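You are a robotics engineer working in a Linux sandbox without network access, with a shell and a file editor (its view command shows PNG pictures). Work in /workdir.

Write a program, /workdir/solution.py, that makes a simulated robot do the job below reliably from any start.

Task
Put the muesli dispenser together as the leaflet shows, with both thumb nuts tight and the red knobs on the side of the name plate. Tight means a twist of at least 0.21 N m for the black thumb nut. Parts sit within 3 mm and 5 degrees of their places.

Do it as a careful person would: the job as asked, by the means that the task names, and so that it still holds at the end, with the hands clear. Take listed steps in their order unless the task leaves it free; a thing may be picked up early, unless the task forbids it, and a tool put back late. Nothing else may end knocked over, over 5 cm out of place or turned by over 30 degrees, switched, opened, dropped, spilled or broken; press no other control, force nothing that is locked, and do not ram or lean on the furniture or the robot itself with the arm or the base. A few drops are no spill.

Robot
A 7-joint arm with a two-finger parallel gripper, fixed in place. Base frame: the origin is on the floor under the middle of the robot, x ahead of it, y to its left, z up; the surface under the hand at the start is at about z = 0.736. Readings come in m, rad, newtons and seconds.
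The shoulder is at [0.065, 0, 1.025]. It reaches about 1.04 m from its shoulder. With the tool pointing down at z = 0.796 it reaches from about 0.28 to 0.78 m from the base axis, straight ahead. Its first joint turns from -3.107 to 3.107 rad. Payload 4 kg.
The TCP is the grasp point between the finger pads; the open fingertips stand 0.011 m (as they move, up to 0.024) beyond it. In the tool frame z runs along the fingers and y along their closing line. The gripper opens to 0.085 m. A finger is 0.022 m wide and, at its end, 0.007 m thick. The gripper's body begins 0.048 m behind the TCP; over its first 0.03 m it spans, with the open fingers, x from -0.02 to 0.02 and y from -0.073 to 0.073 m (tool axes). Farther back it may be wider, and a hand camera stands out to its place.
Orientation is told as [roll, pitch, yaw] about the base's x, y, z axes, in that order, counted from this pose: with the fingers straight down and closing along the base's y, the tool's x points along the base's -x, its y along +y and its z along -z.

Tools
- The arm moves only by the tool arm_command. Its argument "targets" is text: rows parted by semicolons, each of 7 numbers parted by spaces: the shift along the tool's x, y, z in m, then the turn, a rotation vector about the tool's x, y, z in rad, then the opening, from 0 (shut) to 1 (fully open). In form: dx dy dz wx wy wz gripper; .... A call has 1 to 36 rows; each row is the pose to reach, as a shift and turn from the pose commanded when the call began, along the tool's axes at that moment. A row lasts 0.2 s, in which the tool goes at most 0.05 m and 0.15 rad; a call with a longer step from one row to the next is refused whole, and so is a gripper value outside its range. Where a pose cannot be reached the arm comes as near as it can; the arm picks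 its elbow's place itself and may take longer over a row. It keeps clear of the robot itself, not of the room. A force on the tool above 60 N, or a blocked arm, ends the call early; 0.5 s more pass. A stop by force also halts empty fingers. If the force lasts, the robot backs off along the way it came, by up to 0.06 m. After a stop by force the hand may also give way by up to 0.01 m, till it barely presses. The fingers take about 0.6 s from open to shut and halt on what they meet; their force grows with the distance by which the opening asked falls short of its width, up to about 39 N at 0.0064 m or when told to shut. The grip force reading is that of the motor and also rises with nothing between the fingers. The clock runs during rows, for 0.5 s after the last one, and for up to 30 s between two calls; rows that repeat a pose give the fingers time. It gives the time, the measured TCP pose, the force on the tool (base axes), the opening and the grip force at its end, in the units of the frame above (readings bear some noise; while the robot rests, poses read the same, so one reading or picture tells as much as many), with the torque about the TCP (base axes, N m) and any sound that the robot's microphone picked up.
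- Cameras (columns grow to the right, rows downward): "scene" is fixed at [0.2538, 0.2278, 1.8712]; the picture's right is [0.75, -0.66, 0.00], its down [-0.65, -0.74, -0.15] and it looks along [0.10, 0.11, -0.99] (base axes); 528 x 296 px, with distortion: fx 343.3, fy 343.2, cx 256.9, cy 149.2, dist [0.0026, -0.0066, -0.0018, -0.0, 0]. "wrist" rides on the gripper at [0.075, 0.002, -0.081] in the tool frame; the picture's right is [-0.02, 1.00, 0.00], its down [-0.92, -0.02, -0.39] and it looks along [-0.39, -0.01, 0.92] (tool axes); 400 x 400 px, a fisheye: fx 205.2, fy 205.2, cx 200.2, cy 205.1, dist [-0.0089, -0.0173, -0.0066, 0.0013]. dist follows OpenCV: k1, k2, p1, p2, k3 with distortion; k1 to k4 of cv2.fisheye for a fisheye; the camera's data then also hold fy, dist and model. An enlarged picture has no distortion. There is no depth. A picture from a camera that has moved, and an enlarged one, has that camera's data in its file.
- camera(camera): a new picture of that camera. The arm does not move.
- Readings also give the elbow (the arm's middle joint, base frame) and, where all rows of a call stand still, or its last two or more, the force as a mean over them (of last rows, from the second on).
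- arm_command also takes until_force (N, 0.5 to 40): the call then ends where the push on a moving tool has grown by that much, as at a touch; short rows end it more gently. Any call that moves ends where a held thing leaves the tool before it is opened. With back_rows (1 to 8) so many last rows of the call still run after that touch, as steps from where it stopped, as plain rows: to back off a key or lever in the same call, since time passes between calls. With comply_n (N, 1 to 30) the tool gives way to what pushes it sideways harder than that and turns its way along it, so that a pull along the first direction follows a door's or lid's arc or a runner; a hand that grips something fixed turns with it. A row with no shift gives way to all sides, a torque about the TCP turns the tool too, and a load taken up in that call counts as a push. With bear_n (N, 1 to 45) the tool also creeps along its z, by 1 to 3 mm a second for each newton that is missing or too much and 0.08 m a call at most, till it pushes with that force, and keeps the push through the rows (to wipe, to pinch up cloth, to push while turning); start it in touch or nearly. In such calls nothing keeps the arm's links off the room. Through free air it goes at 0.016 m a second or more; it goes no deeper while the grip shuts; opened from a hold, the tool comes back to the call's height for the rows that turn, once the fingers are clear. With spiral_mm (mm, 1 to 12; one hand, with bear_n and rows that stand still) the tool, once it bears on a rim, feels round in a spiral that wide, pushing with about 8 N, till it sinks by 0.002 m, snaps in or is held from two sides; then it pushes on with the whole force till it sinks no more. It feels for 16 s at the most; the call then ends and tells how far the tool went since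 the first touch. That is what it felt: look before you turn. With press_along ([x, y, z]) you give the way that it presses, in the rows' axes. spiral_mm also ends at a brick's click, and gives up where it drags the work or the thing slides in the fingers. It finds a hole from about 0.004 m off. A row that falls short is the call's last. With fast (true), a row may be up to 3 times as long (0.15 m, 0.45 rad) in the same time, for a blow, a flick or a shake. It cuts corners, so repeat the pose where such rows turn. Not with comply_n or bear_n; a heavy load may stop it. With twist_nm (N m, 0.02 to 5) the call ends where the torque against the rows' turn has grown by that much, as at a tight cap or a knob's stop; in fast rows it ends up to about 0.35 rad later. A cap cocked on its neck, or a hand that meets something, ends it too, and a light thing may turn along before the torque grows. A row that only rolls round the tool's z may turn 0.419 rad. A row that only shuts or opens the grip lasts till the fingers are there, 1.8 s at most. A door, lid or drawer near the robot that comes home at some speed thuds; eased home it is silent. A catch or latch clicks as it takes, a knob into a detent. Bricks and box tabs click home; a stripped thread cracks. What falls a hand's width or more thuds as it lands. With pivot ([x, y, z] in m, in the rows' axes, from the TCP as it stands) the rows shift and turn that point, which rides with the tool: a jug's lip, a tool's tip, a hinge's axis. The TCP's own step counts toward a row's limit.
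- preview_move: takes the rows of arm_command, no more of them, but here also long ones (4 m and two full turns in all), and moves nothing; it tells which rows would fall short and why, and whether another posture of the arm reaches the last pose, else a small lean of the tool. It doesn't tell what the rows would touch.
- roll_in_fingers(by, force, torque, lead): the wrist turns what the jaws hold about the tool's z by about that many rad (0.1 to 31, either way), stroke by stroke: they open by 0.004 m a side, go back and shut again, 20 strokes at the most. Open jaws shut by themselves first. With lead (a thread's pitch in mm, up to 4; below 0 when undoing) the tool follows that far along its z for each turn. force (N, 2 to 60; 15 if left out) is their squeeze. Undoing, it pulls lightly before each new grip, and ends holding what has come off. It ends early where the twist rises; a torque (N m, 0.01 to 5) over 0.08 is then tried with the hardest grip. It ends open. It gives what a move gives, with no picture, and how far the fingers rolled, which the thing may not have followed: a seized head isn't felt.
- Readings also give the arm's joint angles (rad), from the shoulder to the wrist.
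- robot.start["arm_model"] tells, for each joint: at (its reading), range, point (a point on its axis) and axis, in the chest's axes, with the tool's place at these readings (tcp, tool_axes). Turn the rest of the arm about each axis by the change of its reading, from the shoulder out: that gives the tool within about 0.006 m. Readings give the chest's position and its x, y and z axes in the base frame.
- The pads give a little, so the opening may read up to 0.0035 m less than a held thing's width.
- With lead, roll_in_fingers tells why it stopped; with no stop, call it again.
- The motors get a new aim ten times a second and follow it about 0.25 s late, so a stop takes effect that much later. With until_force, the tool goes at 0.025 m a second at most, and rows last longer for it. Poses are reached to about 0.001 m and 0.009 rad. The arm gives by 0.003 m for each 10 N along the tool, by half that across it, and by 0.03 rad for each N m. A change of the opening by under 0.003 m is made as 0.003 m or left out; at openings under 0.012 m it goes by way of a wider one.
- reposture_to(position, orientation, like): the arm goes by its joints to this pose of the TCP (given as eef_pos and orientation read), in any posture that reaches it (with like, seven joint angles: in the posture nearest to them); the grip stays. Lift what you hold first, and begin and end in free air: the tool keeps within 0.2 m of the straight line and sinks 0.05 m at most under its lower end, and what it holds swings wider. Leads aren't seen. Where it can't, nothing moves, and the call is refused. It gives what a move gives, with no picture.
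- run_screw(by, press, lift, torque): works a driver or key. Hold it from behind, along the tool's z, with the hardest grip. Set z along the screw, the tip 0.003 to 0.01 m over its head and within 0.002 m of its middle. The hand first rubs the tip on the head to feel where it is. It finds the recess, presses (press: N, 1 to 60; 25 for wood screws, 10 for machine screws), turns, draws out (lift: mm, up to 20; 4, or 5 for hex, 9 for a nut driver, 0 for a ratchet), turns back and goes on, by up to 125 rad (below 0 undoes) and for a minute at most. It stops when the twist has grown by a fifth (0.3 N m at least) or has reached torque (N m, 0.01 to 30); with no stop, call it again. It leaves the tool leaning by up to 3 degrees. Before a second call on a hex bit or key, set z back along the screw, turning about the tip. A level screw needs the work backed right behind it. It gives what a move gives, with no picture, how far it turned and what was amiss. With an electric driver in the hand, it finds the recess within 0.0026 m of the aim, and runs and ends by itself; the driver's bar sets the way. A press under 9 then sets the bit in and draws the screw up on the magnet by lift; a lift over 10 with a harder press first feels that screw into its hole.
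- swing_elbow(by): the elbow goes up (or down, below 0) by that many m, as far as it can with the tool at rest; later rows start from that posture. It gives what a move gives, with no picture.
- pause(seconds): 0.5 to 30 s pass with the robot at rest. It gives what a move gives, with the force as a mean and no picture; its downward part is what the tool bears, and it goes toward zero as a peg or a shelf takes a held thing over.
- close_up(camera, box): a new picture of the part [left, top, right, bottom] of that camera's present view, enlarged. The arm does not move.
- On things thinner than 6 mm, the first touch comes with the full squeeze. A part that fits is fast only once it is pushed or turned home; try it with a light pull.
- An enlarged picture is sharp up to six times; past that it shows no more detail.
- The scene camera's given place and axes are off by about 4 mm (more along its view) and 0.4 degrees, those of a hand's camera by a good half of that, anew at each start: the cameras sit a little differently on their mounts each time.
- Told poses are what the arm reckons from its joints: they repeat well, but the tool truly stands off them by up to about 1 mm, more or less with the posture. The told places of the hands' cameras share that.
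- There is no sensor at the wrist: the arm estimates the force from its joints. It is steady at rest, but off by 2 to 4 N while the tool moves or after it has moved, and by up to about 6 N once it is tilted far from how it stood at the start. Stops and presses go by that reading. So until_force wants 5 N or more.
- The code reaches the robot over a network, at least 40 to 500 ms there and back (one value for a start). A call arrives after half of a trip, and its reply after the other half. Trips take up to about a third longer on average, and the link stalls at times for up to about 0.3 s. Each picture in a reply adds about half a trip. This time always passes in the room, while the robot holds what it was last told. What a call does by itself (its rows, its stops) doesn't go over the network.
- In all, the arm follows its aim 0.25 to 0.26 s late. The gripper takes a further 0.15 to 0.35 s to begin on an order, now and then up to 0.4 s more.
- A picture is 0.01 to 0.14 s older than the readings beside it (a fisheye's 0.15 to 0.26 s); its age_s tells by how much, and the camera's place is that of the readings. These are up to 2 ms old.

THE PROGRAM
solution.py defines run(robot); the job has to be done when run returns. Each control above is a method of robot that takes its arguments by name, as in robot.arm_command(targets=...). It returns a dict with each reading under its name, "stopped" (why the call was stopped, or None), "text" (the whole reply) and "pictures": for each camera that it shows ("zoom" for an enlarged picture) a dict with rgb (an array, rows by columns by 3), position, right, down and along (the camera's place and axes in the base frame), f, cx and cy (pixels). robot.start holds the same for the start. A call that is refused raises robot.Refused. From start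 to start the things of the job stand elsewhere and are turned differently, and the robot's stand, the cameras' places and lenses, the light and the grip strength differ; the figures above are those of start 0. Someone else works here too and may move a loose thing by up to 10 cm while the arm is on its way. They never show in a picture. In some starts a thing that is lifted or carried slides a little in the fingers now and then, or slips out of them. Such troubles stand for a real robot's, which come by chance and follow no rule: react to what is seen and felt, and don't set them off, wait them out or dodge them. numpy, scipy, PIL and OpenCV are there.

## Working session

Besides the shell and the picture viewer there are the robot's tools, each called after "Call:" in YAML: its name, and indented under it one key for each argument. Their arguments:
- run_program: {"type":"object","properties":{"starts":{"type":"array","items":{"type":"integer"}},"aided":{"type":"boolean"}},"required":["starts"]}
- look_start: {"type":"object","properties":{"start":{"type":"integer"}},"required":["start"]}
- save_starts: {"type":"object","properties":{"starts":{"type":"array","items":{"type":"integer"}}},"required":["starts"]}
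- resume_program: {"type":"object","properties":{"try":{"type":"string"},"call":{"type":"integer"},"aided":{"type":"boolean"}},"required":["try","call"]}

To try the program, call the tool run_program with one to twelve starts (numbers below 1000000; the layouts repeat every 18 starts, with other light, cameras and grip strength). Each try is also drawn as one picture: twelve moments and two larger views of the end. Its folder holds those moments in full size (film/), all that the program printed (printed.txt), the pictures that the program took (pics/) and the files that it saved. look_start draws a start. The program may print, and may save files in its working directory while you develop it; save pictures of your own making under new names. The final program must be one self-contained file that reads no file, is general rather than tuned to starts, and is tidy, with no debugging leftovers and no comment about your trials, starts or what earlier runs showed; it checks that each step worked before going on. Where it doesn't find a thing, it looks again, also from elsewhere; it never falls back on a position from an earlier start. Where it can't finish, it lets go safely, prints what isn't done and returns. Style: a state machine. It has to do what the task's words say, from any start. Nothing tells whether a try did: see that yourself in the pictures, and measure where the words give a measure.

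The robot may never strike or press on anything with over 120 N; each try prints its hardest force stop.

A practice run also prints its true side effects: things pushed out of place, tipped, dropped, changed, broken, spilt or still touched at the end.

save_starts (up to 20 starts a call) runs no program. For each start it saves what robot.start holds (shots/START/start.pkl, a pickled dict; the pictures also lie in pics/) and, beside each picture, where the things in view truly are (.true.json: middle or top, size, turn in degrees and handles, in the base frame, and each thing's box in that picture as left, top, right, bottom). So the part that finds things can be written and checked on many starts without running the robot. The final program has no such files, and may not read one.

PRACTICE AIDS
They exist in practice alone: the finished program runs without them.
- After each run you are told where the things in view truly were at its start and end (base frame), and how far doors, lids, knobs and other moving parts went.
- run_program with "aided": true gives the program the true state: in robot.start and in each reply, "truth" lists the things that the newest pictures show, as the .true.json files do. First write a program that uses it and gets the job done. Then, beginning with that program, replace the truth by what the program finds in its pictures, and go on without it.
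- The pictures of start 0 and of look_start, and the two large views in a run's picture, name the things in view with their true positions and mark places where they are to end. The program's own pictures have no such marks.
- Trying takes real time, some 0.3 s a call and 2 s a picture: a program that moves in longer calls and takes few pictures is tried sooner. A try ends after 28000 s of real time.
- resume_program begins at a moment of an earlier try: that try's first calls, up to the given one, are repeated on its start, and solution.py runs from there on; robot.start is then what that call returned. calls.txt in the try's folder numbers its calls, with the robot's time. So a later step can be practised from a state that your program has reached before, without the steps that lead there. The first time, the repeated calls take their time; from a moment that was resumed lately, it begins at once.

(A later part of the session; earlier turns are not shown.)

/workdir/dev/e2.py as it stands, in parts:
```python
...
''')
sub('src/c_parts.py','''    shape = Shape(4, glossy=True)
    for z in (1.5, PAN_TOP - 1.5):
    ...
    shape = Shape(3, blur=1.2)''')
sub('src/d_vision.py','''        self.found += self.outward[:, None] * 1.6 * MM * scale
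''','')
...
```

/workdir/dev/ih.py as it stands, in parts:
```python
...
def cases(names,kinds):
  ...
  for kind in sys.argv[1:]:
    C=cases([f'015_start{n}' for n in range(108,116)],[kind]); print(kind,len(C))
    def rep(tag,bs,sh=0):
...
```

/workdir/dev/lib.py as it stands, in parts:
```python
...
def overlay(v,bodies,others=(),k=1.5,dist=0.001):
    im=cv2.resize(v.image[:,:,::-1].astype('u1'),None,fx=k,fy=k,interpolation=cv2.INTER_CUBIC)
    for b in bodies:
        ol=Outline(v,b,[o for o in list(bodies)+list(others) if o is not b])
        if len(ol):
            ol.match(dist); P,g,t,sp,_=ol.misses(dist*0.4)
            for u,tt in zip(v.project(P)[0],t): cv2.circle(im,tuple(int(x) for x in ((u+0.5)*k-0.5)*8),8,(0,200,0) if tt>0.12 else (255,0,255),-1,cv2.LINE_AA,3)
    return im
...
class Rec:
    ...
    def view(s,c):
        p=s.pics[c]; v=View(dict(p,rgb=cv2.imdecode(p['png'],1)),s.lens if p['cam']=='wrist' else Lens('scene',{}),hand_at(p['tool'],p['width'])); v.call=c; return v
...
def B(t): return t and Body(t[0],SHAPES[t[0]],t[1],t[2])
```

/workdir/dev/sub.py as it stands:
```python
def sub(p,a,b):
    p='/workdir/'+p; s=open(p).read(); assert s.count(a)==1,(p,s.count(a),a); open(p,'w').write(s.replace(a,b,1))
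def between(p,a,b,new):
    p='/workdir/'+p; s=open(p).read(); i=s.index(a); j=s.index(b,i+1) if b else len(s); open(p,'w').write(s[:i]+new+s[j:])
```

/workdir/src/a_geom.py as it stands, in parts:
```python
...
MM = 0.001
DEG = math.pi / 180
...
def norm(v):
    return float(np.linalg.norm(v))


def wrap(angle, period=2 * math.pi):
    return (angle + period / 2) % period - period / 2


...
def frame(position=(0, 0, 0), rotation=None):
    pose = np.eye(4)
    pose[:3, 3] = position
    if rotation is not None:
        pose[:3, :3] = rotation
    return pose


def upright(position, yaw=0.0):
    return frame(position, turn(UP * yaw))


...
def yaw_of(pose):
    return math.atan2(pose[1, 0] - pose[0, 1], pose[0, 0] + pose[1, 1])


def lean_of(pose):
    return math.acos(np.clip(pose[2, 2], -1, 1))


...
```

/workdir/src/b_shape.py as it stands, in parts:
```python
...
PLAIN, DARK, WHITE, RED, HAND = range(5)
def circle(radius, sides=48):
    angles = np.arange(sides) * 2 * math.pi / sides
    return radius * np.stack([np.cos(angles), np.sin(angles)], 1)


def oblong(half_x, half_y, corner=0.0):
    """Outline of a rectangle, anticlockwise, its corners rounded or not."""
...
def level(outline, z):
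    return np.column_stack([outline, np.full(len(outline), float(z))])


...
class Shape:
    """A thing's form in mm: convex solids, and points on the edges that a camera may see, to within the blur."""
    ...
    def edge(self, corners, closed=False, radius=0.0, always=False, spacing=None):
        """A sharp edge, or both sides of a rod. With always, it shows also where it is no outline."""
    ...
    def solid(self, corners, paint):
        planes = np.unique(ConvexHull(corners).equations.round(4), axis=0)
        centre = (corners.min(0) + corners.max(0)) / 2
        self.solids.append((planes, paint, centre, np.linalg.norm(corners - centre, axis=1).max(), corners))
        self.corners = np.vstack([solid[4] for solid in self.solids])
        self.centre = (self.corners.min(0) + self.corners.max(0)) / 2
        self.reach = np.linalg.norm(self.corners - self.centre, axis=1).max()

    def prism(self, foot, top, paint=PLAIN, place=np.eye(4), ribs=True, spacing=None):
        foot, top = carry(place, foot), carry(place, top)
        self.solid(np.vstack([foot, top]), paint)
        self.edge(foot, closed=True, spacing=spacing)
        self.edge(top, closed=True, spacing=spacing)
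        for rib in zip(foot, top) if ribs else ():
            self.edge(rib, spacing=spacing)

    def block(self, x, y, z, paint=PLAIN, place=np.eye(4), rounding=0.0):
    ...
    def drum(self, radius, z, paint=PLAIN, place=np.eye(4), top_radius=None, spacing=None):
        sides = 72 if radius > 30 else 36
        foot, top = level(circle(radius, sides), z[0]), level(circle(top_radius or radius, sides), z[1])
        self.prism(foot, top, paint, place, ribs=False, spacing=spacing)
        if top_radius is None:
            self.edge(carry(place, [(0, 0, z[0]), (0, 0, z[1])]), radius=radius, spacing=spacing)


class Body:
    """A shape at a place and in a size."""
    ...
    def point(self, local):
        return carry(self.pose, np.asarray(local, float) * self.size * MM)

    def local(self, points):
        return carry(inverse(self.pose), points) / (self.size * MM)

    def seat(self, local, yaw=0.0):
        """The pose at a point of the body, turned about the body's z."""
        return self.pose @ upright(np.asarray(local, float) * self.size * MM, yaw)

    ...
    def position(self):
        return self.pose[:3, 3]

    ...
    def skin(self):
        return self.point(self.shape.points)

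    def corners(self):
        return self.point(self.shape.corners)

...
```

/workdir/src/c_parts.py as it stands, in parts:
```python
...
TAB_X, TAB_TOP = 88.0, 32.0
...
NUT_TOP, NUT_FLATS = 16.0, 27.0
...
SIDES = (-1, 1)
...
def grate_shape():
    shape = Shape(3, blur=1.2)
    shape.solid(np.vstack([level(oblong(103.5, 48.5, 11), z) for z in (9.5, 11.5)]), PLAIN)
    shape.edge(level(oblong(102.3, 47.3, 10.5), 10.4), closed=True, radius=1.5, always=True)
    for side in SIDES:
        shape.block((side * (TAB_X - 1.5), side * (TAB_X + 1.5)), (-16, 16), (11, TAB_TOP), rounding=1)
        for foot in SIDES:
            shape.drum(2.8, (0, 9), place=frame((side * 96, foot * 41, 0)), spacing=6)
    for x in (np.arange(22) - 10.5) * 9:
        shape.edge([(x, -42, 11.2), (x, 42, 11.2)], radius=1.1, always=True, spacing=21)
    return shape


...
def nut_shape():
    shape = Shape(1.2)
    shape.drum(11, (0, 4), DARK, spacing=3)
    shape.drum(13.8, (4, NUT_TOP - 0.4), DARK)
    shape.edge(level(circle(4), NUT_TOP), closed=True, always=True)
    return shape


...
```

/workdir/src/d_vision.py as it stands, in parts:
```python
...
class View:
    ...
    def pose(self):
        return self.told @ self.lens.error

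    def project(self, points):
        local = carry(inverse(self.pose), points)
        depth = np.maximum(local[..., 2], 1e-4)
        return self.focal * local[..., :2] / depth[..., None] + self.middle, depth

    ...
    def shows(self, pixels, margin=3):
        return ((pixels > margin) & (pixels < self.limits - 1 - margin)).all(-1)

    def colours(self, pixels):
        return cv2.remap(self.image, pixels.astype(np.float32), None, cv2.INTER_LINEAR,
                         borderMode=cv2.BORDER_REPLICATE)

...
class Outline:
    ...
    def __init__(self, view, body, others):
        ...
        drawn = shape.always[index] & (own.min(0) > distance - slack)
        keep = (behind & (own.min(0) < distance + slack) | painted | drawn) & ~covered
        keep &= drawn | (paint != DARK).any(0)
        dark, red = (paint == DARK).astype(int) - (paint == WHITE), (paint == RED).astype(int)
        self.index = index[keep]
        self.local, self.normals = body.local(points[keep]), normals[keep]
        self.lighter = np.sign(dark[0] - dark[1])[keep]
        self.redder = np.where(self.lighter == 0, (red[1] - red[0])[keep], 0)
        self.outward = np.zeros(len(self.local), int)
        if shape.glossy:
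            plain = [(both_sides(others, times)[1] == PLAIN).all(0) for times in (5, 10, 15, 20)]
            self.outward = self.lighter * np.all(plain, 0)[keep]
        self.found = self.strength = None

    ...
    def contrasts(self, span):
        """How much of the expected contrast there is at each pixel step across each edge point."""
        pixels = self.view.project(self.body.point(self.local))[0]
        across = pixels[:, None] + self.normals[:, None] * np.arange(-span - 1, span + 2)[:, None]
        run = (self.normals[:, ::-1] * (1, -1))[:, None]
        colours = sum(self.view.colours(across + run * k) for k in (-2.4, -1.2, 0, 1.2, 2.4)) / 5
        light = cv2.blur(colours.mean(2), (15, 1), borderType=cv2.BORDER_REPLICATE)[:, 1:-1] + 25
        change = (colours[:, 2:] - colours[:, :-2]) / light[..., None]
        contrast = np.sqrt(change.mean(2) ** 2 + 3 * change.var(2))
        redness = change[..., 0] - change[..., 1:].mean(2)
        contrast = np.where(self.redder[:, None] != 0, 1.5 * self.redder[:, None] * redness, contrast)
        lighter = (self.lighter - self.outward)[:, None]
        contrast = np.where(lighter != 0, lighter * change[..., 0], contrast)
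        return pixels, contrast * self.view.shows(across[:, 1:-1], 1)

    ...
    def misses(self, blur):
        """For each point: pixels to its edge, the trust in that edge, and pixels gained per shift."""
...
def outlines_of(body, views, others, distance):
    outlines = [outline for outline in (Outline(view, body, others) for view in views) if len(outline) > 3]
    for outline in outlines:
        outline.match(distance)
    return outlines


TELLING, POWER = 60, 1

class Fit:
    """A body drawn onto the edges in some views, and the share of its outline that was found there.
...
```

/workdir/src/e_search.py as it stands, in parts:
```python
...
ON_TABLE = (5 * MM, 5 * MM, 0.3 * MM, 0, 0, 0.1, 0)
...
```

View /workdir/tmp/a.png

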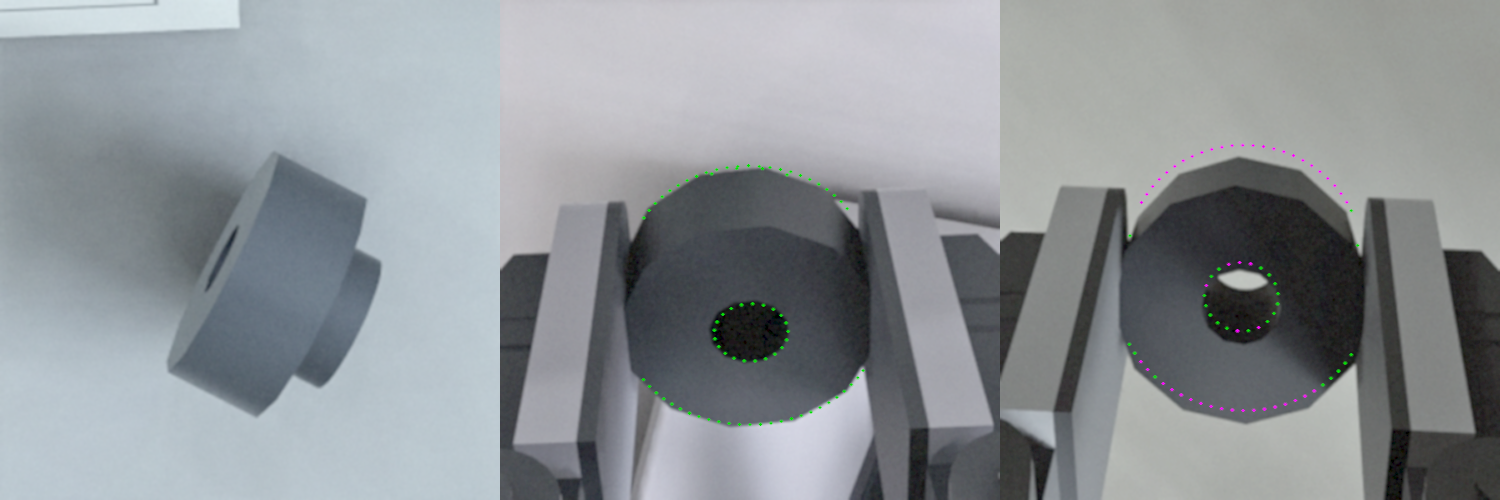

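```bash
cd /workdir/dev && cat > t7.py <<'EOF'
from ih import *
def nut(R=14,z0=4,z1=16,h=4,blur=0.5):
    s=Shape(1.2,blur); s.drum(8,(0,z0),DARK,spacing=3)
    foot,top=level(circle(R,12),z0),level(circle(R,12),z1)
    s.solid(np.vstack([foot,top]),DARK); s.edge(foot,closed=True); s.edge(top,closed=True,always=True)
    for rib in zip(foot,top): s.edge(rib)
    s.edge(level(circle(h),z1),closed=True,always=True); return s
def soft(b,views,others,blur):
    o=outlines_of(b,views,others,1*MM); return np.concatenate([x.misses(blur)[2] for x in o]).mean()
D=[]
for n in (108,110,112,113,114):
    R=Rec(f'015_start{n}')
    for i,r in enumerate(R.rec):
        if r['state']=='lift' and r['load'][0]=='nut':
            g=R.rec[i-1]; a=R.rec[i-2]; b=min((B(t) for t in g['loose'] if t[0]=='nut'),key=lambda b:norm(b.centre-g['focus']))
            if b.position[2]<g['table']+.01: D.append((b,[R.view(c) for c in R.pics if a['call']<c<=g['call']][1::2]))
lib.TELLING,lib.POWER=60,1
FR=(2*MM,2*MM,1*MM,0,0,.2,0); s0=nut(); D2=[]
for b,vs in D:
    fs=[Fit(Body('nut',s0,b.seat((0,0,0),a*DEG),b.size),vs,[],frame(b.position),FR,1.5*MM) for a in (0,10,20)]
    sc=[soft(f.body,vs,[],.1*MM) for f in fs]; print(np.round(sc,2),[round(wrap(yaw_of(f.body)/DEG,30),1) for f in fs],[round(f.share,2) for f in fs]); D2.append((fs[np.argmax(sc)].body,vs))
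for key,vals in dict(R=(13.7,13.85,14,14.15),z0=(4,4.5,5,5.5),h=(3.9,4,4.15,4.3,4.5)).items():
    print(key,[(v,round(np.mean([soft(Fit(Body('nut',nut(**{key:v}),b.pose,b.size),vs,[],frame(b.position),FR,1*MM).body,vs,[],.1*MM) for b,vs in D2]),3).item()) for v in vals])
EOF
python3 t7.py
```

```text
Traceback (most recent call last):
  File "/workdir/dev/t7.py", line 21, in <module>
    sc=[soft(f.body,vs,[],.1*MM) for f in fs]; print(np.round(sc,2),[round(wrap(yaw_of(f.body)/DEG,30),1) for f in fs],[round(f.share,2) for f in fs]); D2.append((fs[np.argmax(sc)].body,vs))
                                                                                ~~~~~~^^^^^^^^
  File "/workdir/src/a_geom.py", line 75, in yaw_of
    return math.atan2(pose[1, 0] - pose[0, 1], pose[0, 0] + pose[1, 1])
                      ~~~~^^^^^^
TypeError: 'Body' object is not subscriptable
```

```bash
cd /workdir/dev && cat > t8.py <<'EOF'
from ih import *
ims=[]
for n,k in ((115,0),(113,0)):
    R=Rec(f'015_start{n}'); i=[i for i,r in enumerate(R.rec) if r['state']=='lift' and r['load'][0]=='grate'][0]
    g=R.rec[i-1]; a=R.rec[i-2]; b=[B(t) for t in g['loose'] if t[0]=='grate'][0]; vs=[R.view(c) for c in R.pics if a['call']<c<=g['call']]
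    ims.append(np.hstack([overlay(v,[b],[],k=1.75) for v in vs[-2:]]))
cv2.imwrite('/workdir/tmp/a.png',np.vstack(ims))
EOF
python3 t8.py
```

```text
(no output)
```

View /workdir/tmp/a.png

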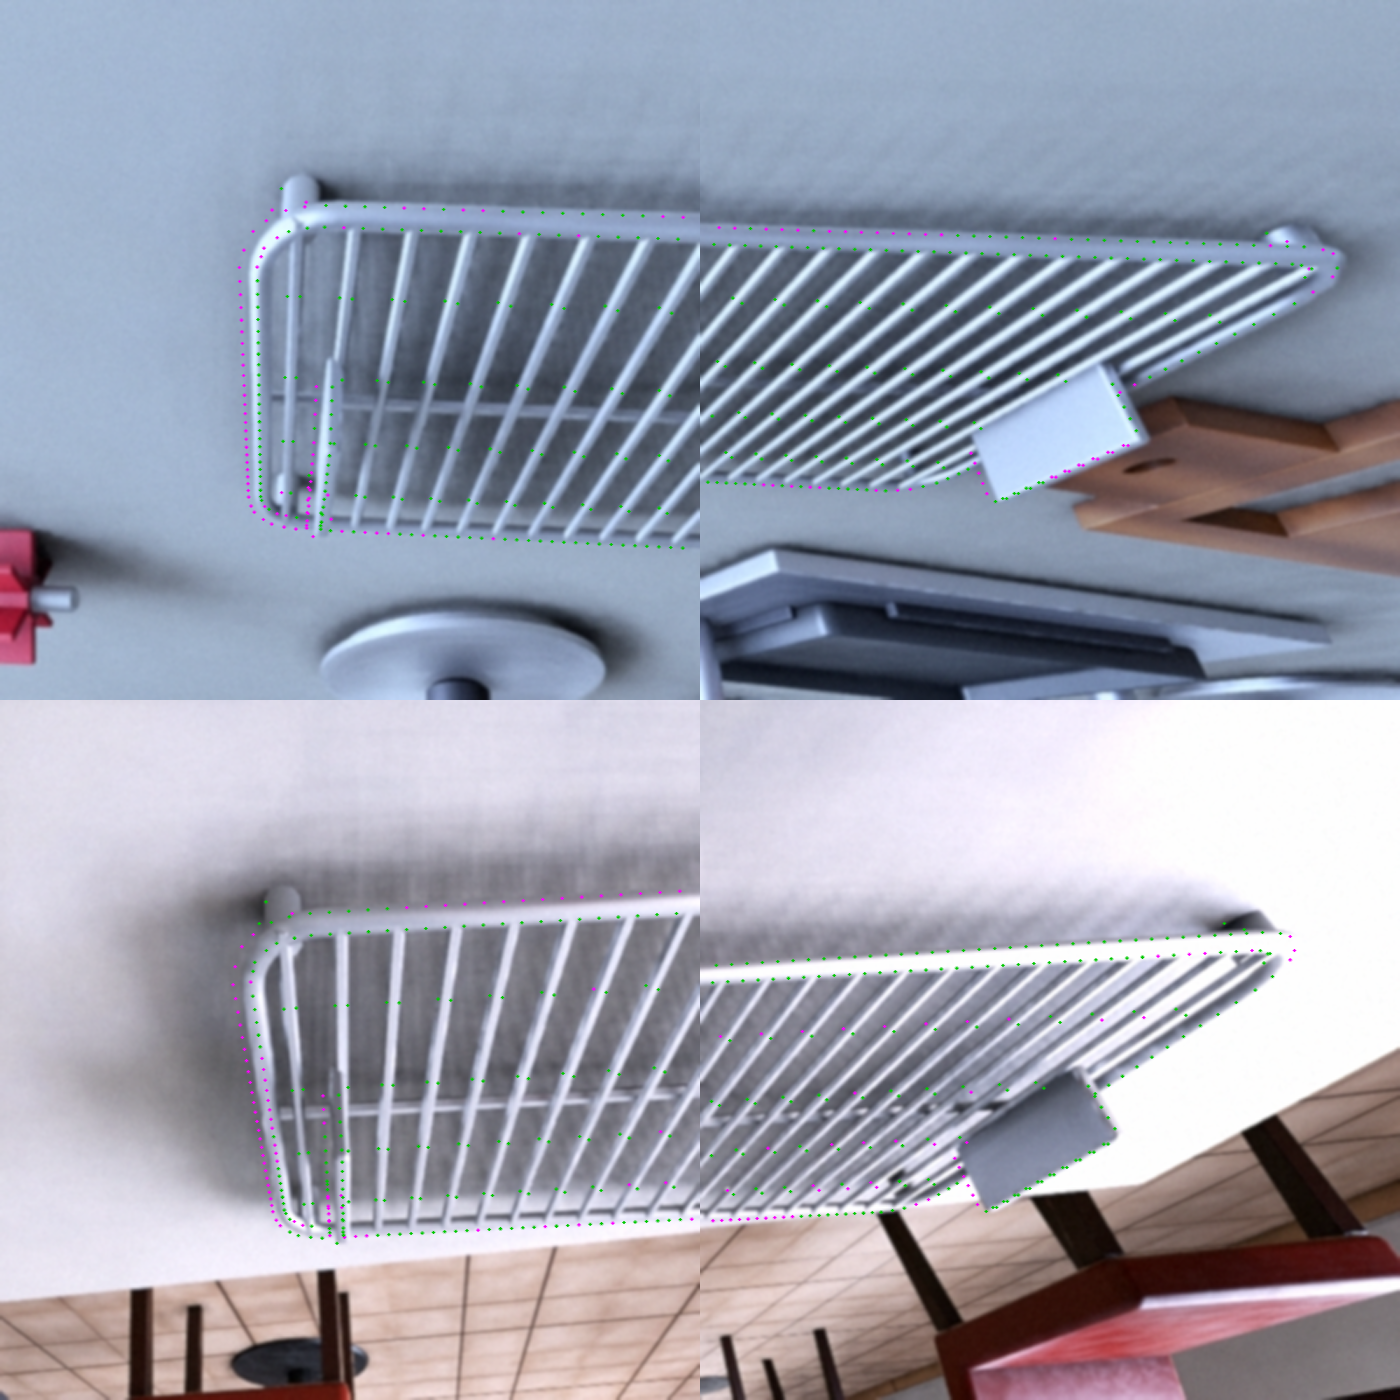

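```bash
cd /workdir/dev && sed -i 's/yaw_of(f.body)/yaw_of(f.body.pose)/' t7.py && (python3 t7.py > /tmp/a.txt 2>&1 &) ; cat > t9.py <<'EOF'
from ih import *
P=dict(hx=101,hy=47.3,cr=10.5,z=10.4,r=1.5,tx=87.5,ty=16,tz=32,tt=1.5,fx=94.5,fy=42,fr=2.8,p=9,bz=11.2,br=1.1)
def grate(hx,hy,cr,z,r,tx,ty,tz,tt,fx,fy,fr,p,bz,br):
    shape = Shape(3, blur=1.0)
    shape.solid(np.vstack([level(oblong(hx, hy, cr), zz) for zz in (z-1, z+1)]), PLAIN)
    shape.edge(level(oblong(hx, hy, cr), z), closed=True, radius=r, always=True)
    for side in SIDES:
        shape.block((side * (tx - tt), side * (tx + tt)), (-ty, ty), (11, tz), rounding=0.7)
        for foot in SIDES:
            shape.drum(fr, (0, 9), place=frame((side * fx, foot * fy, 0)), spacing=3)
    for x in (np.arange(22) - 10.5) * p:
        shape.edge([(x, -42, bz), (x, 42, bz)], radius=br, always=True, spacing=21)
    return shape
def soft(b,views,blur):
    o=outlines_of(b,views,[],1.5*MM); return np.concatenate([x.misses(blur)[2] for x in o]).mean()
D=[]
for n in (108,110,112,113,114,115):
    R=Rec(f'015_start{n}'); i=[i for i,r in enumerate(R.rec) if r['state']=='lift' and r['load'][0]=='grate'][0]
    g=R.rec[i-1]; a=R.rec[i-2]; b=[B(t) for t in g['loose'] if t[0]=='grate'][0]; vs=[R.view(c) for c in R.pics if a['call']<c<=g['call']]
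    t=[t for c,t in R.d['truth']['grate'] if c<=g['call']][-1]; b.pose[:2,3]=(b.pose[:2,3]+t['centre'][:2])/2
    D.append([b,[vs[1],vs[2],vs[-2],vs[-1]]])
FR=(2*MM,2*MM,.3*MM,0,0,.02,0)
for step in (0.8,0.5,0.3):
    s=grate(**P)
    for d in D: d[0]=Fit(Body('grate',s,d[0].pose,d[0].size),d[1],[],frame(d[0].position),FR,2.5*MM).body
    def sc(Q):
        s=grate(**Q); return np.mean([soft(Body('grate',s,b.pose,b.size),vs,0.4*MM) for b,vs in D])
    best=sc(P)
    for k in P:
        st=step*dict(p=.08,r=.4,br=.4,tt=.4,cr=2).get(k,1)
        for sg in (1,-1):
            while True:
                Q=dict(P); Q[k]+=sg*st
                if Q['tt']<0.8: break
                v=sc(Q)
                if v<=best: break
                P,best=Q,v
    print(round(best,3),{k:round(v,2) for k,v in P.items()},flush=True)
EOF
python3 t9.py; cat /tmp/a.txt
```

```text
0.4 {'hx': 101.8, 'hy': 47.3, 'cr': 10.5, 'z': 10.4, 'r': 1.5, 'tx': 88.3, 'ty': 16, 'tz': 31.2, 'tt': 1.5, 'fx': 94.5, 'fy': 42.8, 'fr': 2.8, 'p': 9, 'bz': 11.2, 'br': 1.1}
0.41 {'hx': 101.8, 'hy': 47.3, 'cr': 10.5, 'z': 10.4, 'r': 1.5, 'tx': 88.3, 'ty': 15.5, 'tz': 31.2, 'tt': 1.7, 'fx': 94.5, 'fy': 43.3, 'fr': 2.8, 'p': 9, 'bz': 11.2, 'br': 1.1}
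0.415 {'hx': 101.8, 'hy': 47.3, 'cr': 11.1, 'z': 10.7, 'r': 1.5, 'tx': 88.3, 'ty': 15.8, 'tz': 31.2, 'tt': 1.7, 'fx': 94.2, 'fy': 43.3, 'fr': 2.8, 'p': 9, 'bz': 11.2, 'br': 1.1}
[0.24 0.29 0.28] [-14.6, -10.0, -7.5] [0.81, 0.82, 0.81]
[0.5  0.51 0.52] [11.5, 9.5, 10.2] [0.94, 0.97, 0.97]
[0.27 0.34 0.29] [-7.8, -3.7, -0.4] [0.82, 0.83, 0.77]
[0.36 0.35 0.22] [-0.3, 0.8, -6.9] [0.88, 0.89, 0.75]
[0.39 0.39 0.22] [-7.1, -6.2, -14.3] [0.96, 0.96, 0.8]
[0.35 0.35 0.23] [12.9, 14.5, -9.7] [0.86, 0.85, 0.74]
[0.33 0.32 0.32] [-13.4, -11.6, 13.0] [0.86, 0.86, 0.82]
[0.38 0.36 0.18] [-13.3, -12.2, 6.8] [0.88, 0.88, 0.71]
[0.28 0.26 0.35] [13.3, 3.3, 9.1] [0.86, 0.82, 0.91]
[0.36 0.23 0.38] [6.6, -3.0, 4.6] [0.91, 0.79, 0.91]
[0.35 0.24 0.38] [7.3, -1.6, 5.5] [0.9, 0.81, 0.9]
[0.4  0.38 0.38] [-9.7, -7.6, -11.6] [0.93, 0.92, 0.92]
[0.34 0.41 0.27] [-3.9, -0.2, 8.1] [0.91, 0.95, 0.85]
[0.38 0.45 0.28] [-4.6, -1.7, 6.1] [0.94, 0.96, 0.86]
R [(13.7, 0.291), (13.85, 0.354), (14, 0.383), (14.15, 0.34)]
z0 [(4, 0.383), (4.5, 0.41), (5, 0.425), (5.5, 0.401)]
h [(3.9, 0.366), (4, 0.383), (4.15, 0.416), (4.3, 0.4), (4.5, 0.351)]
```

```bash
cd /workdir/dev && cat > e3.py <<'EOF'
from sub import *
sub('src/c_parts.py','''    shape = Shape(1.2)
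    shape.drum(11, (0, 4), DARK, spacing=3)
    shape.drum(13.8, (4, NUT_TOP - 0.4), DARK)
    shape.edge(level(circle(4), NUT_TOP), closed=True, always=True)
''','''    shape = Shape(1.5, blur=0.6)
    shape.drum(8, (0, 5), DARK)
    shape.prism(level(circle(14, 12), 5), level(circle(14, 12), NUT_TOP), DARK, upright((0, 0, 0), 15 * DEG))
    shape.edge(shape.corners[-12:], closed=True, always=True, spacing=2.4)
    for z in (0, NUT_TOP):
        shape.edge(level(circle(4.2), z), closed=True, always=True)
''')
sub('src/c_parts.py','''    shape.edge(level(oblong(102.3, 47.3, 10.5), 10.4), closed=True, radius=1.5, always=True)''','''    shape.edge(level(oblong(102, 47.3, 11), 10.5), closed=True, radius=1.5, always=True)''')
sub('src/c_parts.py','(11, TAB_TOP), rounding=1)','(11, TAB_TOP - 0.6), rounding=0.7)')
sub('src/c_parts.py','frame((side * 96, foot * 41, 0)), spacing=6)','frame((side * 94.3, foot * 43.2, 0)), spacing=4)')
sub('src/d_vision.py','''        self.outward = np.zeros(len(self.local), int)
''','''        core = view.project(body.skin()[self.index])[0] - pixels[keep]
        self.wire = np.sign((core * self.normals).sum(1)) * (drawn & (shape.radii[index] != 0))[keep] * WIRE
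        self.outward = np.zeros(len(self.local), int)
''')
sub('src/d_vision.py','lighter = (self.lighter - self.outward)[:, None]','lighter = np.where(self.wire != 0, self.wire, self.lighter - self.outward)[:, None]')
sub('src/d_vision.py','TELLING, POWER = 60, 1','TELLING, POWER, WIRE = 60, 1, 1')
EOF
python3 e3.py; cat > t10.py <<'EOF'
from ih import *
D=[]
for n in (108,110,112,113,114,115):
    R=Rec(f'015_start{n}')
    for i in [i for i,r in enumerate(R.rec) if r['state']=='lift' and r['load'][0]=='grate']:
        g=R.rec[i-1]; a=R.rec[i-2]; b=[B(t) for t in a['loose'] if t[0]=='grate'][0]; vs=[R.view(c) for c in R.pics if a['call']<c<=g['call']]
        D.append([b,vs,[t for c,t in R.d['truth']['grate'] if c<=g['call']][-1]])
for w,fin in ((0,1.2),(1,1.2),(1,2)):
    lib.WIRE=w; fs=[Fit(b,vs,[],frame(b.position),ON_TABLE,4*MM,fin*MM) for b,vs,t in D]
    print(w,fin); print(np.array([[*((f.body.centre-d[2]['centre'])@f.body.pose[:3,:2]*1e3),wrap(yaw_of(f.body.pose)/DEG-d[2]['yaw'],180),f.share] for f,d in zip(fs,D)]).T.round(2))
EOF
(python3 ih.py nut > /tmp/a.txt 2>&1 &); python3 t10.py; python3 ih.py grate; cat /tmp/a.txt
```

```text
0 1.2
[[ 1.57  0.97  1.38  2.17  2.07  2.41 -0.19  2.63  1.92]
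 [-0.08 -1.15  0.02  0.64  1.01 -0.16 -0.22 -0.62 -0.65]
 [-0.09  0.53 -0.12  0.16 -0.18 -0.13  0.36 -0.17  0.03]
 [ 0.77  0.77  0.8   0.82  0.83  0.8   0.68  0.8   0.81]]
1 1.2
[[ 1.6   1.02  1.39  2.07  2.08  2.44  2.16  2.67  1.95]
 [-0.08 -1.44 -0.32  0.6   1.   -0.15 -0.28 -0.64 -0.68]
 [-0.09  0.32 -0.32  0.19 -0.19 -0.09  0.58 -0.16  0.08]
 [ 0.75  0.63  0.74  0.71  0.79  0.7   0.71  0.7   0.73]]
1 2
[[ 1.44  0.89  1.26  1.82  1.93  2.35  2.03  2.56  1.85]
 [-0.03 -1.39 -0.31  0.6   0.98 -0.21 -0.22 -0.62 -0.61]
 [-0.11  0.33 -0.32  0.2  -0.19 -0.08  0.63 -0.11  0.12]
 [ 0.92  0.75  0.92  0.84  0.92  0.82  0.83  0.83  0.83]]
grate 46
gripped                    rms [1.6 0.5 2.3] max [3.6 1.3 5.8] tilt 0.7 3.3 share [0. 0. 0.]
(60, 1, 0.7, 4)            rms [2.1 0.7 2.2] max [5.1 1.5 6.2] tilt 1.0 3.5 share [0.38 0.58 0.7 ]
(12, 2, 0.7, 4)            rms [2.  0.6 2.2] max [4.6 1.3 6.1] tilt 0.9 3.5 share [0.37 0.51 0.66]
(4, 2, 0.7, 4)             rms [1.9 0.5 2.2] max [4.5 1.3 6. ] tilt 0.9 3.4 share [0.34 0.49 0.65]
(12, 2, 2, 8)              rms [1.9 0.6 1.9] max [4.5 1.3 3.8] tilt 1.2 3.3 share [0.33 0.6  0.68]
(4, 2, 2, 8)               rms [1.8 0.6 1.8] max [4.3 1.3 3.8] tilt 1.0 2.9 share [0.32 0.58 0.65]
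nut 44
gripped                    rms [0.7 0.4 1.4] max [1.4 1.  4. ] tilt 1.4 5.0 share [0. 0. 0.]
(60, 1, 0.7, 4)            rms [0.7 0.5 1.2] max [1.5 1.1 2.2] tilt 2.0 7.7 share [0.81 0.93 0.96]
(12, 2, 0.7, 4)            rms [0.8 0.5 1.3] max [2.  1.  3.1] tilt 1.8 6.8 share [0.8  0.9  0.95]
(4, 2, 0.7, 4)             rms [0.8 0.4 1.3] max [2.  1.  3.6] tilt 1.5 5.4 share [0.6  0.88 0.94]
(12, 2, 2, 8)              rms [0.8 0.5 1.3] max [2.  1.  3.1] tilt 1.8 6.8 share [0.8  0.9  0.95]
(4, 2, 2, 8)               rms [0.8 0.4 1.3] max [2.  1.  3.6] tilt 1.5 5.4 share [0.6  0.88 0.94]
```

```bash
cd /workdir/dev && python3 - <<'EOF'
from sub import *
between('src/d_vision.py','        core = view.project','        self.outward = np.zeros','')
sub('src/d_vision.py','lighter = np.where(self.wire != 0, self.wire, self.lighter - self.outward)[:, None]','lighter = (self.lighter - self.outward)[:, None]')
sub('src/d_vision.py','TELLING, POWER, WIRE = 60, 1, 1','TELLING, POWER = 60, 1')
sub('dev/t9.py',"(b.pose[:2,3]+t['centre'][:2])/2","t['centre'][:2]")
sub('dev/t9.py',"FR=(2*MM,2*MM,.3*MM,0,0,.02,0)","FR=(0,1*MM,.3*MM,0,0,.02,0)\nP.update(hx=102,p=9.2,fx=95.5,fy=43,tx=88,tz=31.4)")
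sub('dev/t9.py',"frame(d[0].position),FR","d[0].pose,FR")
EOF
python3 t9.py; cat > t11.py <<'EOF'
from ih import *
C=cases([f'015_start{n}' for n in (108,110,112,113,114)],['nut'])
for c in C[::2]:
    f=Fit(c[2],c[1],c[4],c[3],(1.5*MM,.3*MM,1*MM,.7*DEG,5*DEG,.2*DEG,0),4*MM)
    print(c[0],'lean %.0f'%(math.asin(c[3][2,0])/DEG),'true',c[5]['tilt'],'grip %.1f fit %.1f'%(lean_of(c[2].pose)/DEG,lean_of(f.body.pose)/DEG),((f.body.centre-c[5]['centre'])@c[3][:3,:3]*1e3).round(1),round(f.share,2))
EOF
python3 t11.py
```

```text
0.327 {'hx': 102, 'hy': 47.3, 'cr': 12.1, 'z': 10.4, 'r': 1.5, 'tx': 88, 'ty': 16, 'tz': 32.2, 'tt': 0.86, 'fx': 95.5, 'fy': 43, 'fr': 2.8, 'p': 9.14, 'bz': 11.2, 'br': 0.78}
0.361 {'hx': 102, 'hy': 47.3, 'cr': 12.1, 'z': 10.4, 'r': 1.5, 'tx': 88.5, 'ty': 16, 'tz': 32.2, 'tt': 0.86, 'fx': 95.5, 'fy': 43, 'fr': 2.8, 'p': 9.1, 'bz': 10.7, 'br': -0.02}
0.383 {'hx': 102, 'hy': 47.3, 'cr': 10.9, 'z': 10.4, 'r': 1.5, 'tx': 88.5, 'ty': 16, 'tz': 32.5, 'tt': 0.86, 'fx': 95.5, 'fy': 43, 'fr': 2.8, 'p': 9.02, 'bz': 10.4, 'br': -0.02}
108 c190 lean 0 true 0 grip 0.2 fit 0.1 [ 0.5  0.1 -0.8] 0.98
108 c196 lean 2 true 1 grip 1.6 fit 1.5 [ 0.3 -0.3 -1.7] 0.98
108 c301 lean 35 true 1 grip 0.2 fit 2.3 [-0.2 -0.6 -1.4] 0.96
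108 c307 lean 32 true 8 grip 3.0 fit 0.1 [ 1.3 -0.2 -1.6] 0.94
110 c274 lean 0 true 0 grip 0.2 fit 0.3 [-1.  -0.7  1.4] 0.99
110 c280 lean 0 true 0 grip 0.4 fit 0.3 [-0.6 -0.9  1.8] 0.99
110 c381 lean 15 true 0 grip 0.0 fit 0.2 [-0.9 -1.1  1.2] 0.93
110 c387 lean 19 true 4 grip 3.5 fit 3.5 [-0.9  0.   1.4] 0.84
112 c231 lean -0 true 1 grip 0.2 fit 0.2 [ 0.2 -0.   1.2] 0.95
112 c237 lean 2 true 2 grip 1.6 fit 1.7 [-0.1 -0.2  0.8] 0.95
112 c305 lean 7 true 2 grip 2.1 fit 2.2 [-0.2 -0.2  0.6] 0.84
112 c327 lean 5 true 0 grip 0.2 fit 0.4 [-0.1  0.1  0.1] 0.96
112 c335 lean 6 true 1 grip 1.1 fit 0.3 [0.2 0.2 1. ] 0.92
112 c355 lean 7 true 1 grip 1.7 fit 1.7 [-0.3 -0.3  1.2] 0.82
113 c234 lean 1 true 1 grip 0.7 fit 0.6 [-1.1 -1.   0.8] 1.0
113 c302 lean -0 true 0 grip 0.2 fit 0.2 [-0.8 -0.9 -0.2] 0.99
113 c310 lean 1 true 1 grip 0.9 fit 1.1 [-0.9 -0.2  0.6] 0.99
113 c330 lean 1 true 1 grip 0.6 fit 0.6 [-1.1 -0.7  0.2] 0.88
114 c170 lean 1 true 1 grip 1.5 fit 2.0 [-0.1 -0.2  1.4] 0.94
114 c176 lean 1 true 1 grip 1.5 fit 2.2 [0.4 0.1 1.6] 0.97
114 c323 lean 1 true 1 grip 1.4 fit 1.9 [-0.1  0.1  1.1] 0.92
114 c345 lean -0 true 0 grip 0.3 fit 0.4 [-0.6  0.3  2.2] 0.99
```

```bash
cd /workdir/dev && cat > t12.py <<'EOF'
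from ih import *
from scipy.signal import find_peaks
for n in (108,110,113,115):
    R=Rec(f'015_start{n}'); i=[i for i,r in enumerate(R.rec) if r['state']=='lift' and r['load'][0]=='grate'][0]
    g=R.rec[i-1]; a=R.rec[i-2]; b=[B(t) for t in g['loose'] if t[0]=='grate'][0]; vs=[R.view(c) for c in R.pics if a['call']<c<=g['call']]
    t=[t for c,t in R.d['truth']['grate'] if c<=g['call']][-1]; b.pose[:2,3]=t['centre'][:2]
    print(n,round(b.size,3),t['size'])
    for v in vs[1:3]:
        x=np.arange(-110,110,0.1); P=np.array([[(xx,y,10.5) for xx in x] for y in (-25,-20,-15,15,20,25)]); px=v.project(b.point(P))[0]
        I=v.colours(px).mean((0,2)); ok=v.shows(px).all(0); pk=find_peaks(I*ok,prominence=6)[0]
        print('  eye',b.local(v.pose[:3,3]).round(),x[pk].round(1))
EOF
python3 t12.py
```

```text
108 0.998 [0.207, 0.098, 0.032]
  eye [ 84. -24. 308.] [ 15.9  24.4  29.4  33.4  42.4  66.5  78.8  85.   87.7  94.1  96.6 102.9]
  eye [ 84. -24. 308.] [-100.9  -92.9  -83.9  -74.8  -65.9  -56.9  -47.8  -38.7  -29.8  -20.8]
110 0.957 [0.2, 0.094, 0.031]
  eye [ 88.  20. 319.] [ 20.2  23.7  32.8  37.   52.4  64.2  73.5  77.9  81.7  87.   96.  102.2 108.1]
  eye [ 88.  20. 319.] [-102.3  -93.9  -84.8  -75.8  -66.8  -57.7  -48.7  -39.6  -30.6  -21.4  -13. ]
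113 0.948 [0.197, 0.093, 0.03]
  eye [  90. -136.  212.] [ 15.6  24.6  33.7  42.8  51.7  60.9  69.8  78.9  87.9  97.  102.4]
  eye [  90. -136.  212.] [-102.8  -93.4  -89.2  -84.3  -80.3  -75.   -71.9  -66.   -56.8  -47.7  -38.7  -29.7  -20.5]
115 0.924 [0.192, 0.091, 0.03]
  eye [  95. -141.  217.] [ 16.1  25.2  34.3  43.3  52.3  61.5  70.4  79.5  88.9  97.7 104.2]
  eye [  95. -141.  217.] [-106.7 -100.6  -92.5  -83.4  -74.5  -65.3  -56.2  -47.2  -38.1  -29.2  -20.1]
```

```bash
cd /workdir/dev && cat > t12.py <<'EOF'
from ih import *
for n in (108,110,112,113,114,115):
    R=Rec(f'015_start{n}'); i=[i for i,r in enumerate(R.rec) if r['state']=='lift' and r['load'][0]=='grate'][0]
    g=R.rec[i-1]; a=R.rec[i-2]; b=[B(t) for t in g['loose'] if t[0]=='grate'][0]; vs=[R.view(c) for c in R.pics if a['call']<c<=g['call']]
    t=[t for c,t in R.d['truth']['grate'] if c<=g['call']][-1]; b.pose[:2,3]=t['centre'][:2]
    best=[]
    for z in np.arange(3,15,0.5):
        x=np.arange(-80,80,0.2); S=[]
        for v in vs:
            if vs.index(v)%3==0: continue
            P=np.array([[(xx,y,z) for xx in x] for y in (-25,-20,-15,15,20,25)]); px=v.project(b.point(P))[0]
            I=v.colours(px).mean((0,2)); ok=v.shows(px).all(0); I=(I/cv2.blur(I[None],(45,1))[0]-1)*ok; S.append(I)
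        S=np.sum(S,0)
        for p in np.arange(8.8,9.4,0.02):
            c=(S*np.exp(2j*np.pi*x/p)).sum(); best.append((abs(c),z,p,np.angle(c)/2/np.pi*p))
    print(n,round(wrap(yaw_of(b.pose)/DEG-t['yaw'],360)),np.round(max(best),2))
EOF
python3 t12.py
```

```text
108 0 [297.19  11.     9.02  -2.8 ]
110 1 [248.07  10.5    9.    -3.7 ]
112 0 [244.03  11.     9.02  -2.94]
113 0 [176.48  13.     8.92  -1.17]
114 0 [192.11  10.     9.04  -2.49]
115 0 [282.78  11.     9.    -2.04]
```

```bash
cd /workdir && for n in 108 110 112; do f=runs/015_start$n/log.txt; k=$(grep -n '== release \[left nut' $f | head -1 | cut -d: -f1); [ -n "$k" ] && sed -n $((k-6)),$((k+9))p $f | sed -e 's/  */ /g' -e 's/q3567.*//' | cut -c1-120; echo; done; grep -h CHECK runs/015_*/log.txt | sed -e 's/  */ /g' | sort; grep -ho "'heard': '[a-z ,]*'" runs/015_*/log.txt | sort | uniq -c; grep -c '== retry' runs/015_*/log.txt | tr '\n' ' '
```

```text
 c280 t597 arm_ [321.6 489.5 906. ] F [1. 1. 1.] Tz 0.23 w28.1 g34 
 c281 t599 arm_ [321.6 489.5 905.9] F [-0. -1. -0.] Tz 0.01 w38.9 g0 
 c282 t604 arm_ [320.4 489.9 906.3] F [ 0. -1. 0.] Tz 0.12 w38.9 g0 
 c283 t606 arm_ [320.4 490.1 906.7] F [ 0. 1. -0.] Tz 0.09 w28.1 g34 
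 c284 t612 arm_ [321.7 489.4 905.6] F [-0. 3. 0.] Tz 0.36 w27.5 g34 
 c285 t614 arm_ [321.7 489.4 905.5] F [-0. -1. 0.] Tz -0.03 w38.9 g0 
== release [left nut] call 285 cpu 51
 c286 t615 arm_ [321.6 489.5 905.5] F [ 0. -2. 0.] Tz -0.02 w44.8 g0 
 c287 t618 arm_ [321.6 489.1 956.3] F [ 1. -1. 1.] Tz 0.02 w44.8 g0 
== check [left nut] call 287 cpu 51
 fit78 base 0.94/253 moved [-0.5 0.6 0. ] [0. 0. 0.3] true [-0.7 0.4 1. ] tilt 0/0.0 yaw -0.0 
 fit79 nut 0.67/246 moved [-1.3 -0.3 -1.5] [-0.5 0.9 -0.1] true [-1.2 0.2 0.8] tilt 0/1.0 yaw -0.5 
 fit80 nut 0.69/248 moved [ 0.1 -0.1 -0. ] [ 0. -0. -0.] true [-0.4 -0. 1.9] tilt 0/0.0 yaw -1.7 
 CHECK left nut [ 0.1 0.1 -0. ] [0. 0. 0.]
== choose [right nut] call 289 cpu 52
== approach [right nut] call 289 cpu 53

 c360 t658 arm_ [602.3 162.8 904.9] F [ 2. 3. -2.] Tz 0.15 w38.0 g0 
 c361 t659 arm_ [598.3 166.3 905.1] F [3. 4. 1.] Tz 0.30 w38.0 g0 
 c362 t661 arm_ [597.1 165.6 905.1] F [ 1. -0. 0.] Tz 0.20 w26.5 g38 
 c363 t667 arm_ [597.4 165.5 904.5] F [-4. 3. 3.] Tz 0.47 w26.5 g38 
 c364 t668 arm_ [597.7 164.6 904.3] F [-4. 2. 2.] Tz 0.55 w26.9 g39 
 c365 t670 arm_ [597.7 164.6 904.3] F [ 1. 2. -0.] Tz 0.02 w37.5 g0 
== release [left nut] call 365 cpu 63
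 c366 t672 arm_ [597.7 164.6 904.3] F [ 1. 2. -0.] Tz 0.02 w43.7 g0 
 c367 t674 arm_ [601.3 162.8 955. ] F [ 0. 2. -1.] Tz 0.08 w43.7 g0 
== check [left nut] call 367 cpu 63
 fit110 base 0.86/311 moved [-1.3 -0.7 0. ] [ 0. -0. 0.5] true [-0.1 2.6 -0.1] tilt 0/0.0 yaw -0.5 
 fit111 nut 0.75/224 moved [-1.6 -2. -1.3] [-0.5 1.5 0.2] true [-0.1 1.8 -1.6] tilt 0/1.6 yaw 4.3 
 fit112 nut 0.76/224 moved [-0.1 -0.7 -0.1] [0. 0. 0.] true [ 0.1 0.9 -0.3] tilt 0/0.0 yaw 2.9 
 CHECK left nut [ 0.6 0.2 -0.1] [-0. 0. 0.]
== choose [right nut] call 369 cpu 63
== approach [right nut] call 369 cpu 66


 CHECK deck [ 0.2 -0.1 -0.5] [0.1 0. 0.3]
 CHECK deck [ 0.2 0.5 -0.3] [ 0. -0.1 -0.2]
 CHECK deck [ 0.3 0.5 -0.5] [ 0.1 0. -0.1]
 CHECK deck [-0. 0.5 0. ] [ 0.1 0. -0.3]
 CHECK deck [-0.1 0. -0.2] [-0. -0.1 0.1]
 CHECK grate [ 0.7 -0.5 0.3] [-0. 0.1 0.3]
 CHECK grate [-0.1 -0.2 0.3] [-0. -0.1 0.7]
 CHECK grate [-0.6 -1.5 0.7] [-0.2 -0.3 1.1]
 CHECK grate [0.5 0.5 0.3] [ 0. 0.2 -0.4]
 CHECK grate [0.5 0.8 0.2] [0. 0.1 0. ]
 CHECK left nut [ 0.1 0.1 -0. ] [0. 0. 0.]
 CHECK left nut [ 0.6 0.2 -0.1] [-0. 0. 0.]
 CHECK pan [ 0.7 0.1 -0.5] [0.2 0. 0.2]
 CHECK pan [-0.3 -0.1 1.3] [-3.2 2. 1.7]
 CHECK pan [-0.3 -0.5 0.3] [0.1 0.1 0.4]
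 CHECK pan [-0.4 -0.4 -0.2] [ 0.1 -0. 0.1]
 CHECK pan [-0.8 -0.9 0.2] [-0. 0. 0.1]
 CHECK pan [0.1 1.2 0.1] [ 0. -0. 0.1]
 CHECK pan [0.6 0.5 0.3] [ 0.1 -0.1 -0.2]
 CHECK pan [0.6 2.2 1.2] [-0.5 0.4 -0.1]
      2 'heard': 'thud'
runs/015_start108/log.txt:0 runs/015_start109/log.txt:0 runs/015_start110/log.txt:2 runs/015_start111/log.txt:0 runs/015_start112/log.txt:1 runs/015_start113/log.txt:0 runs/015_start114/log.txt:0 runs/015_start115/log.txt:3 
```

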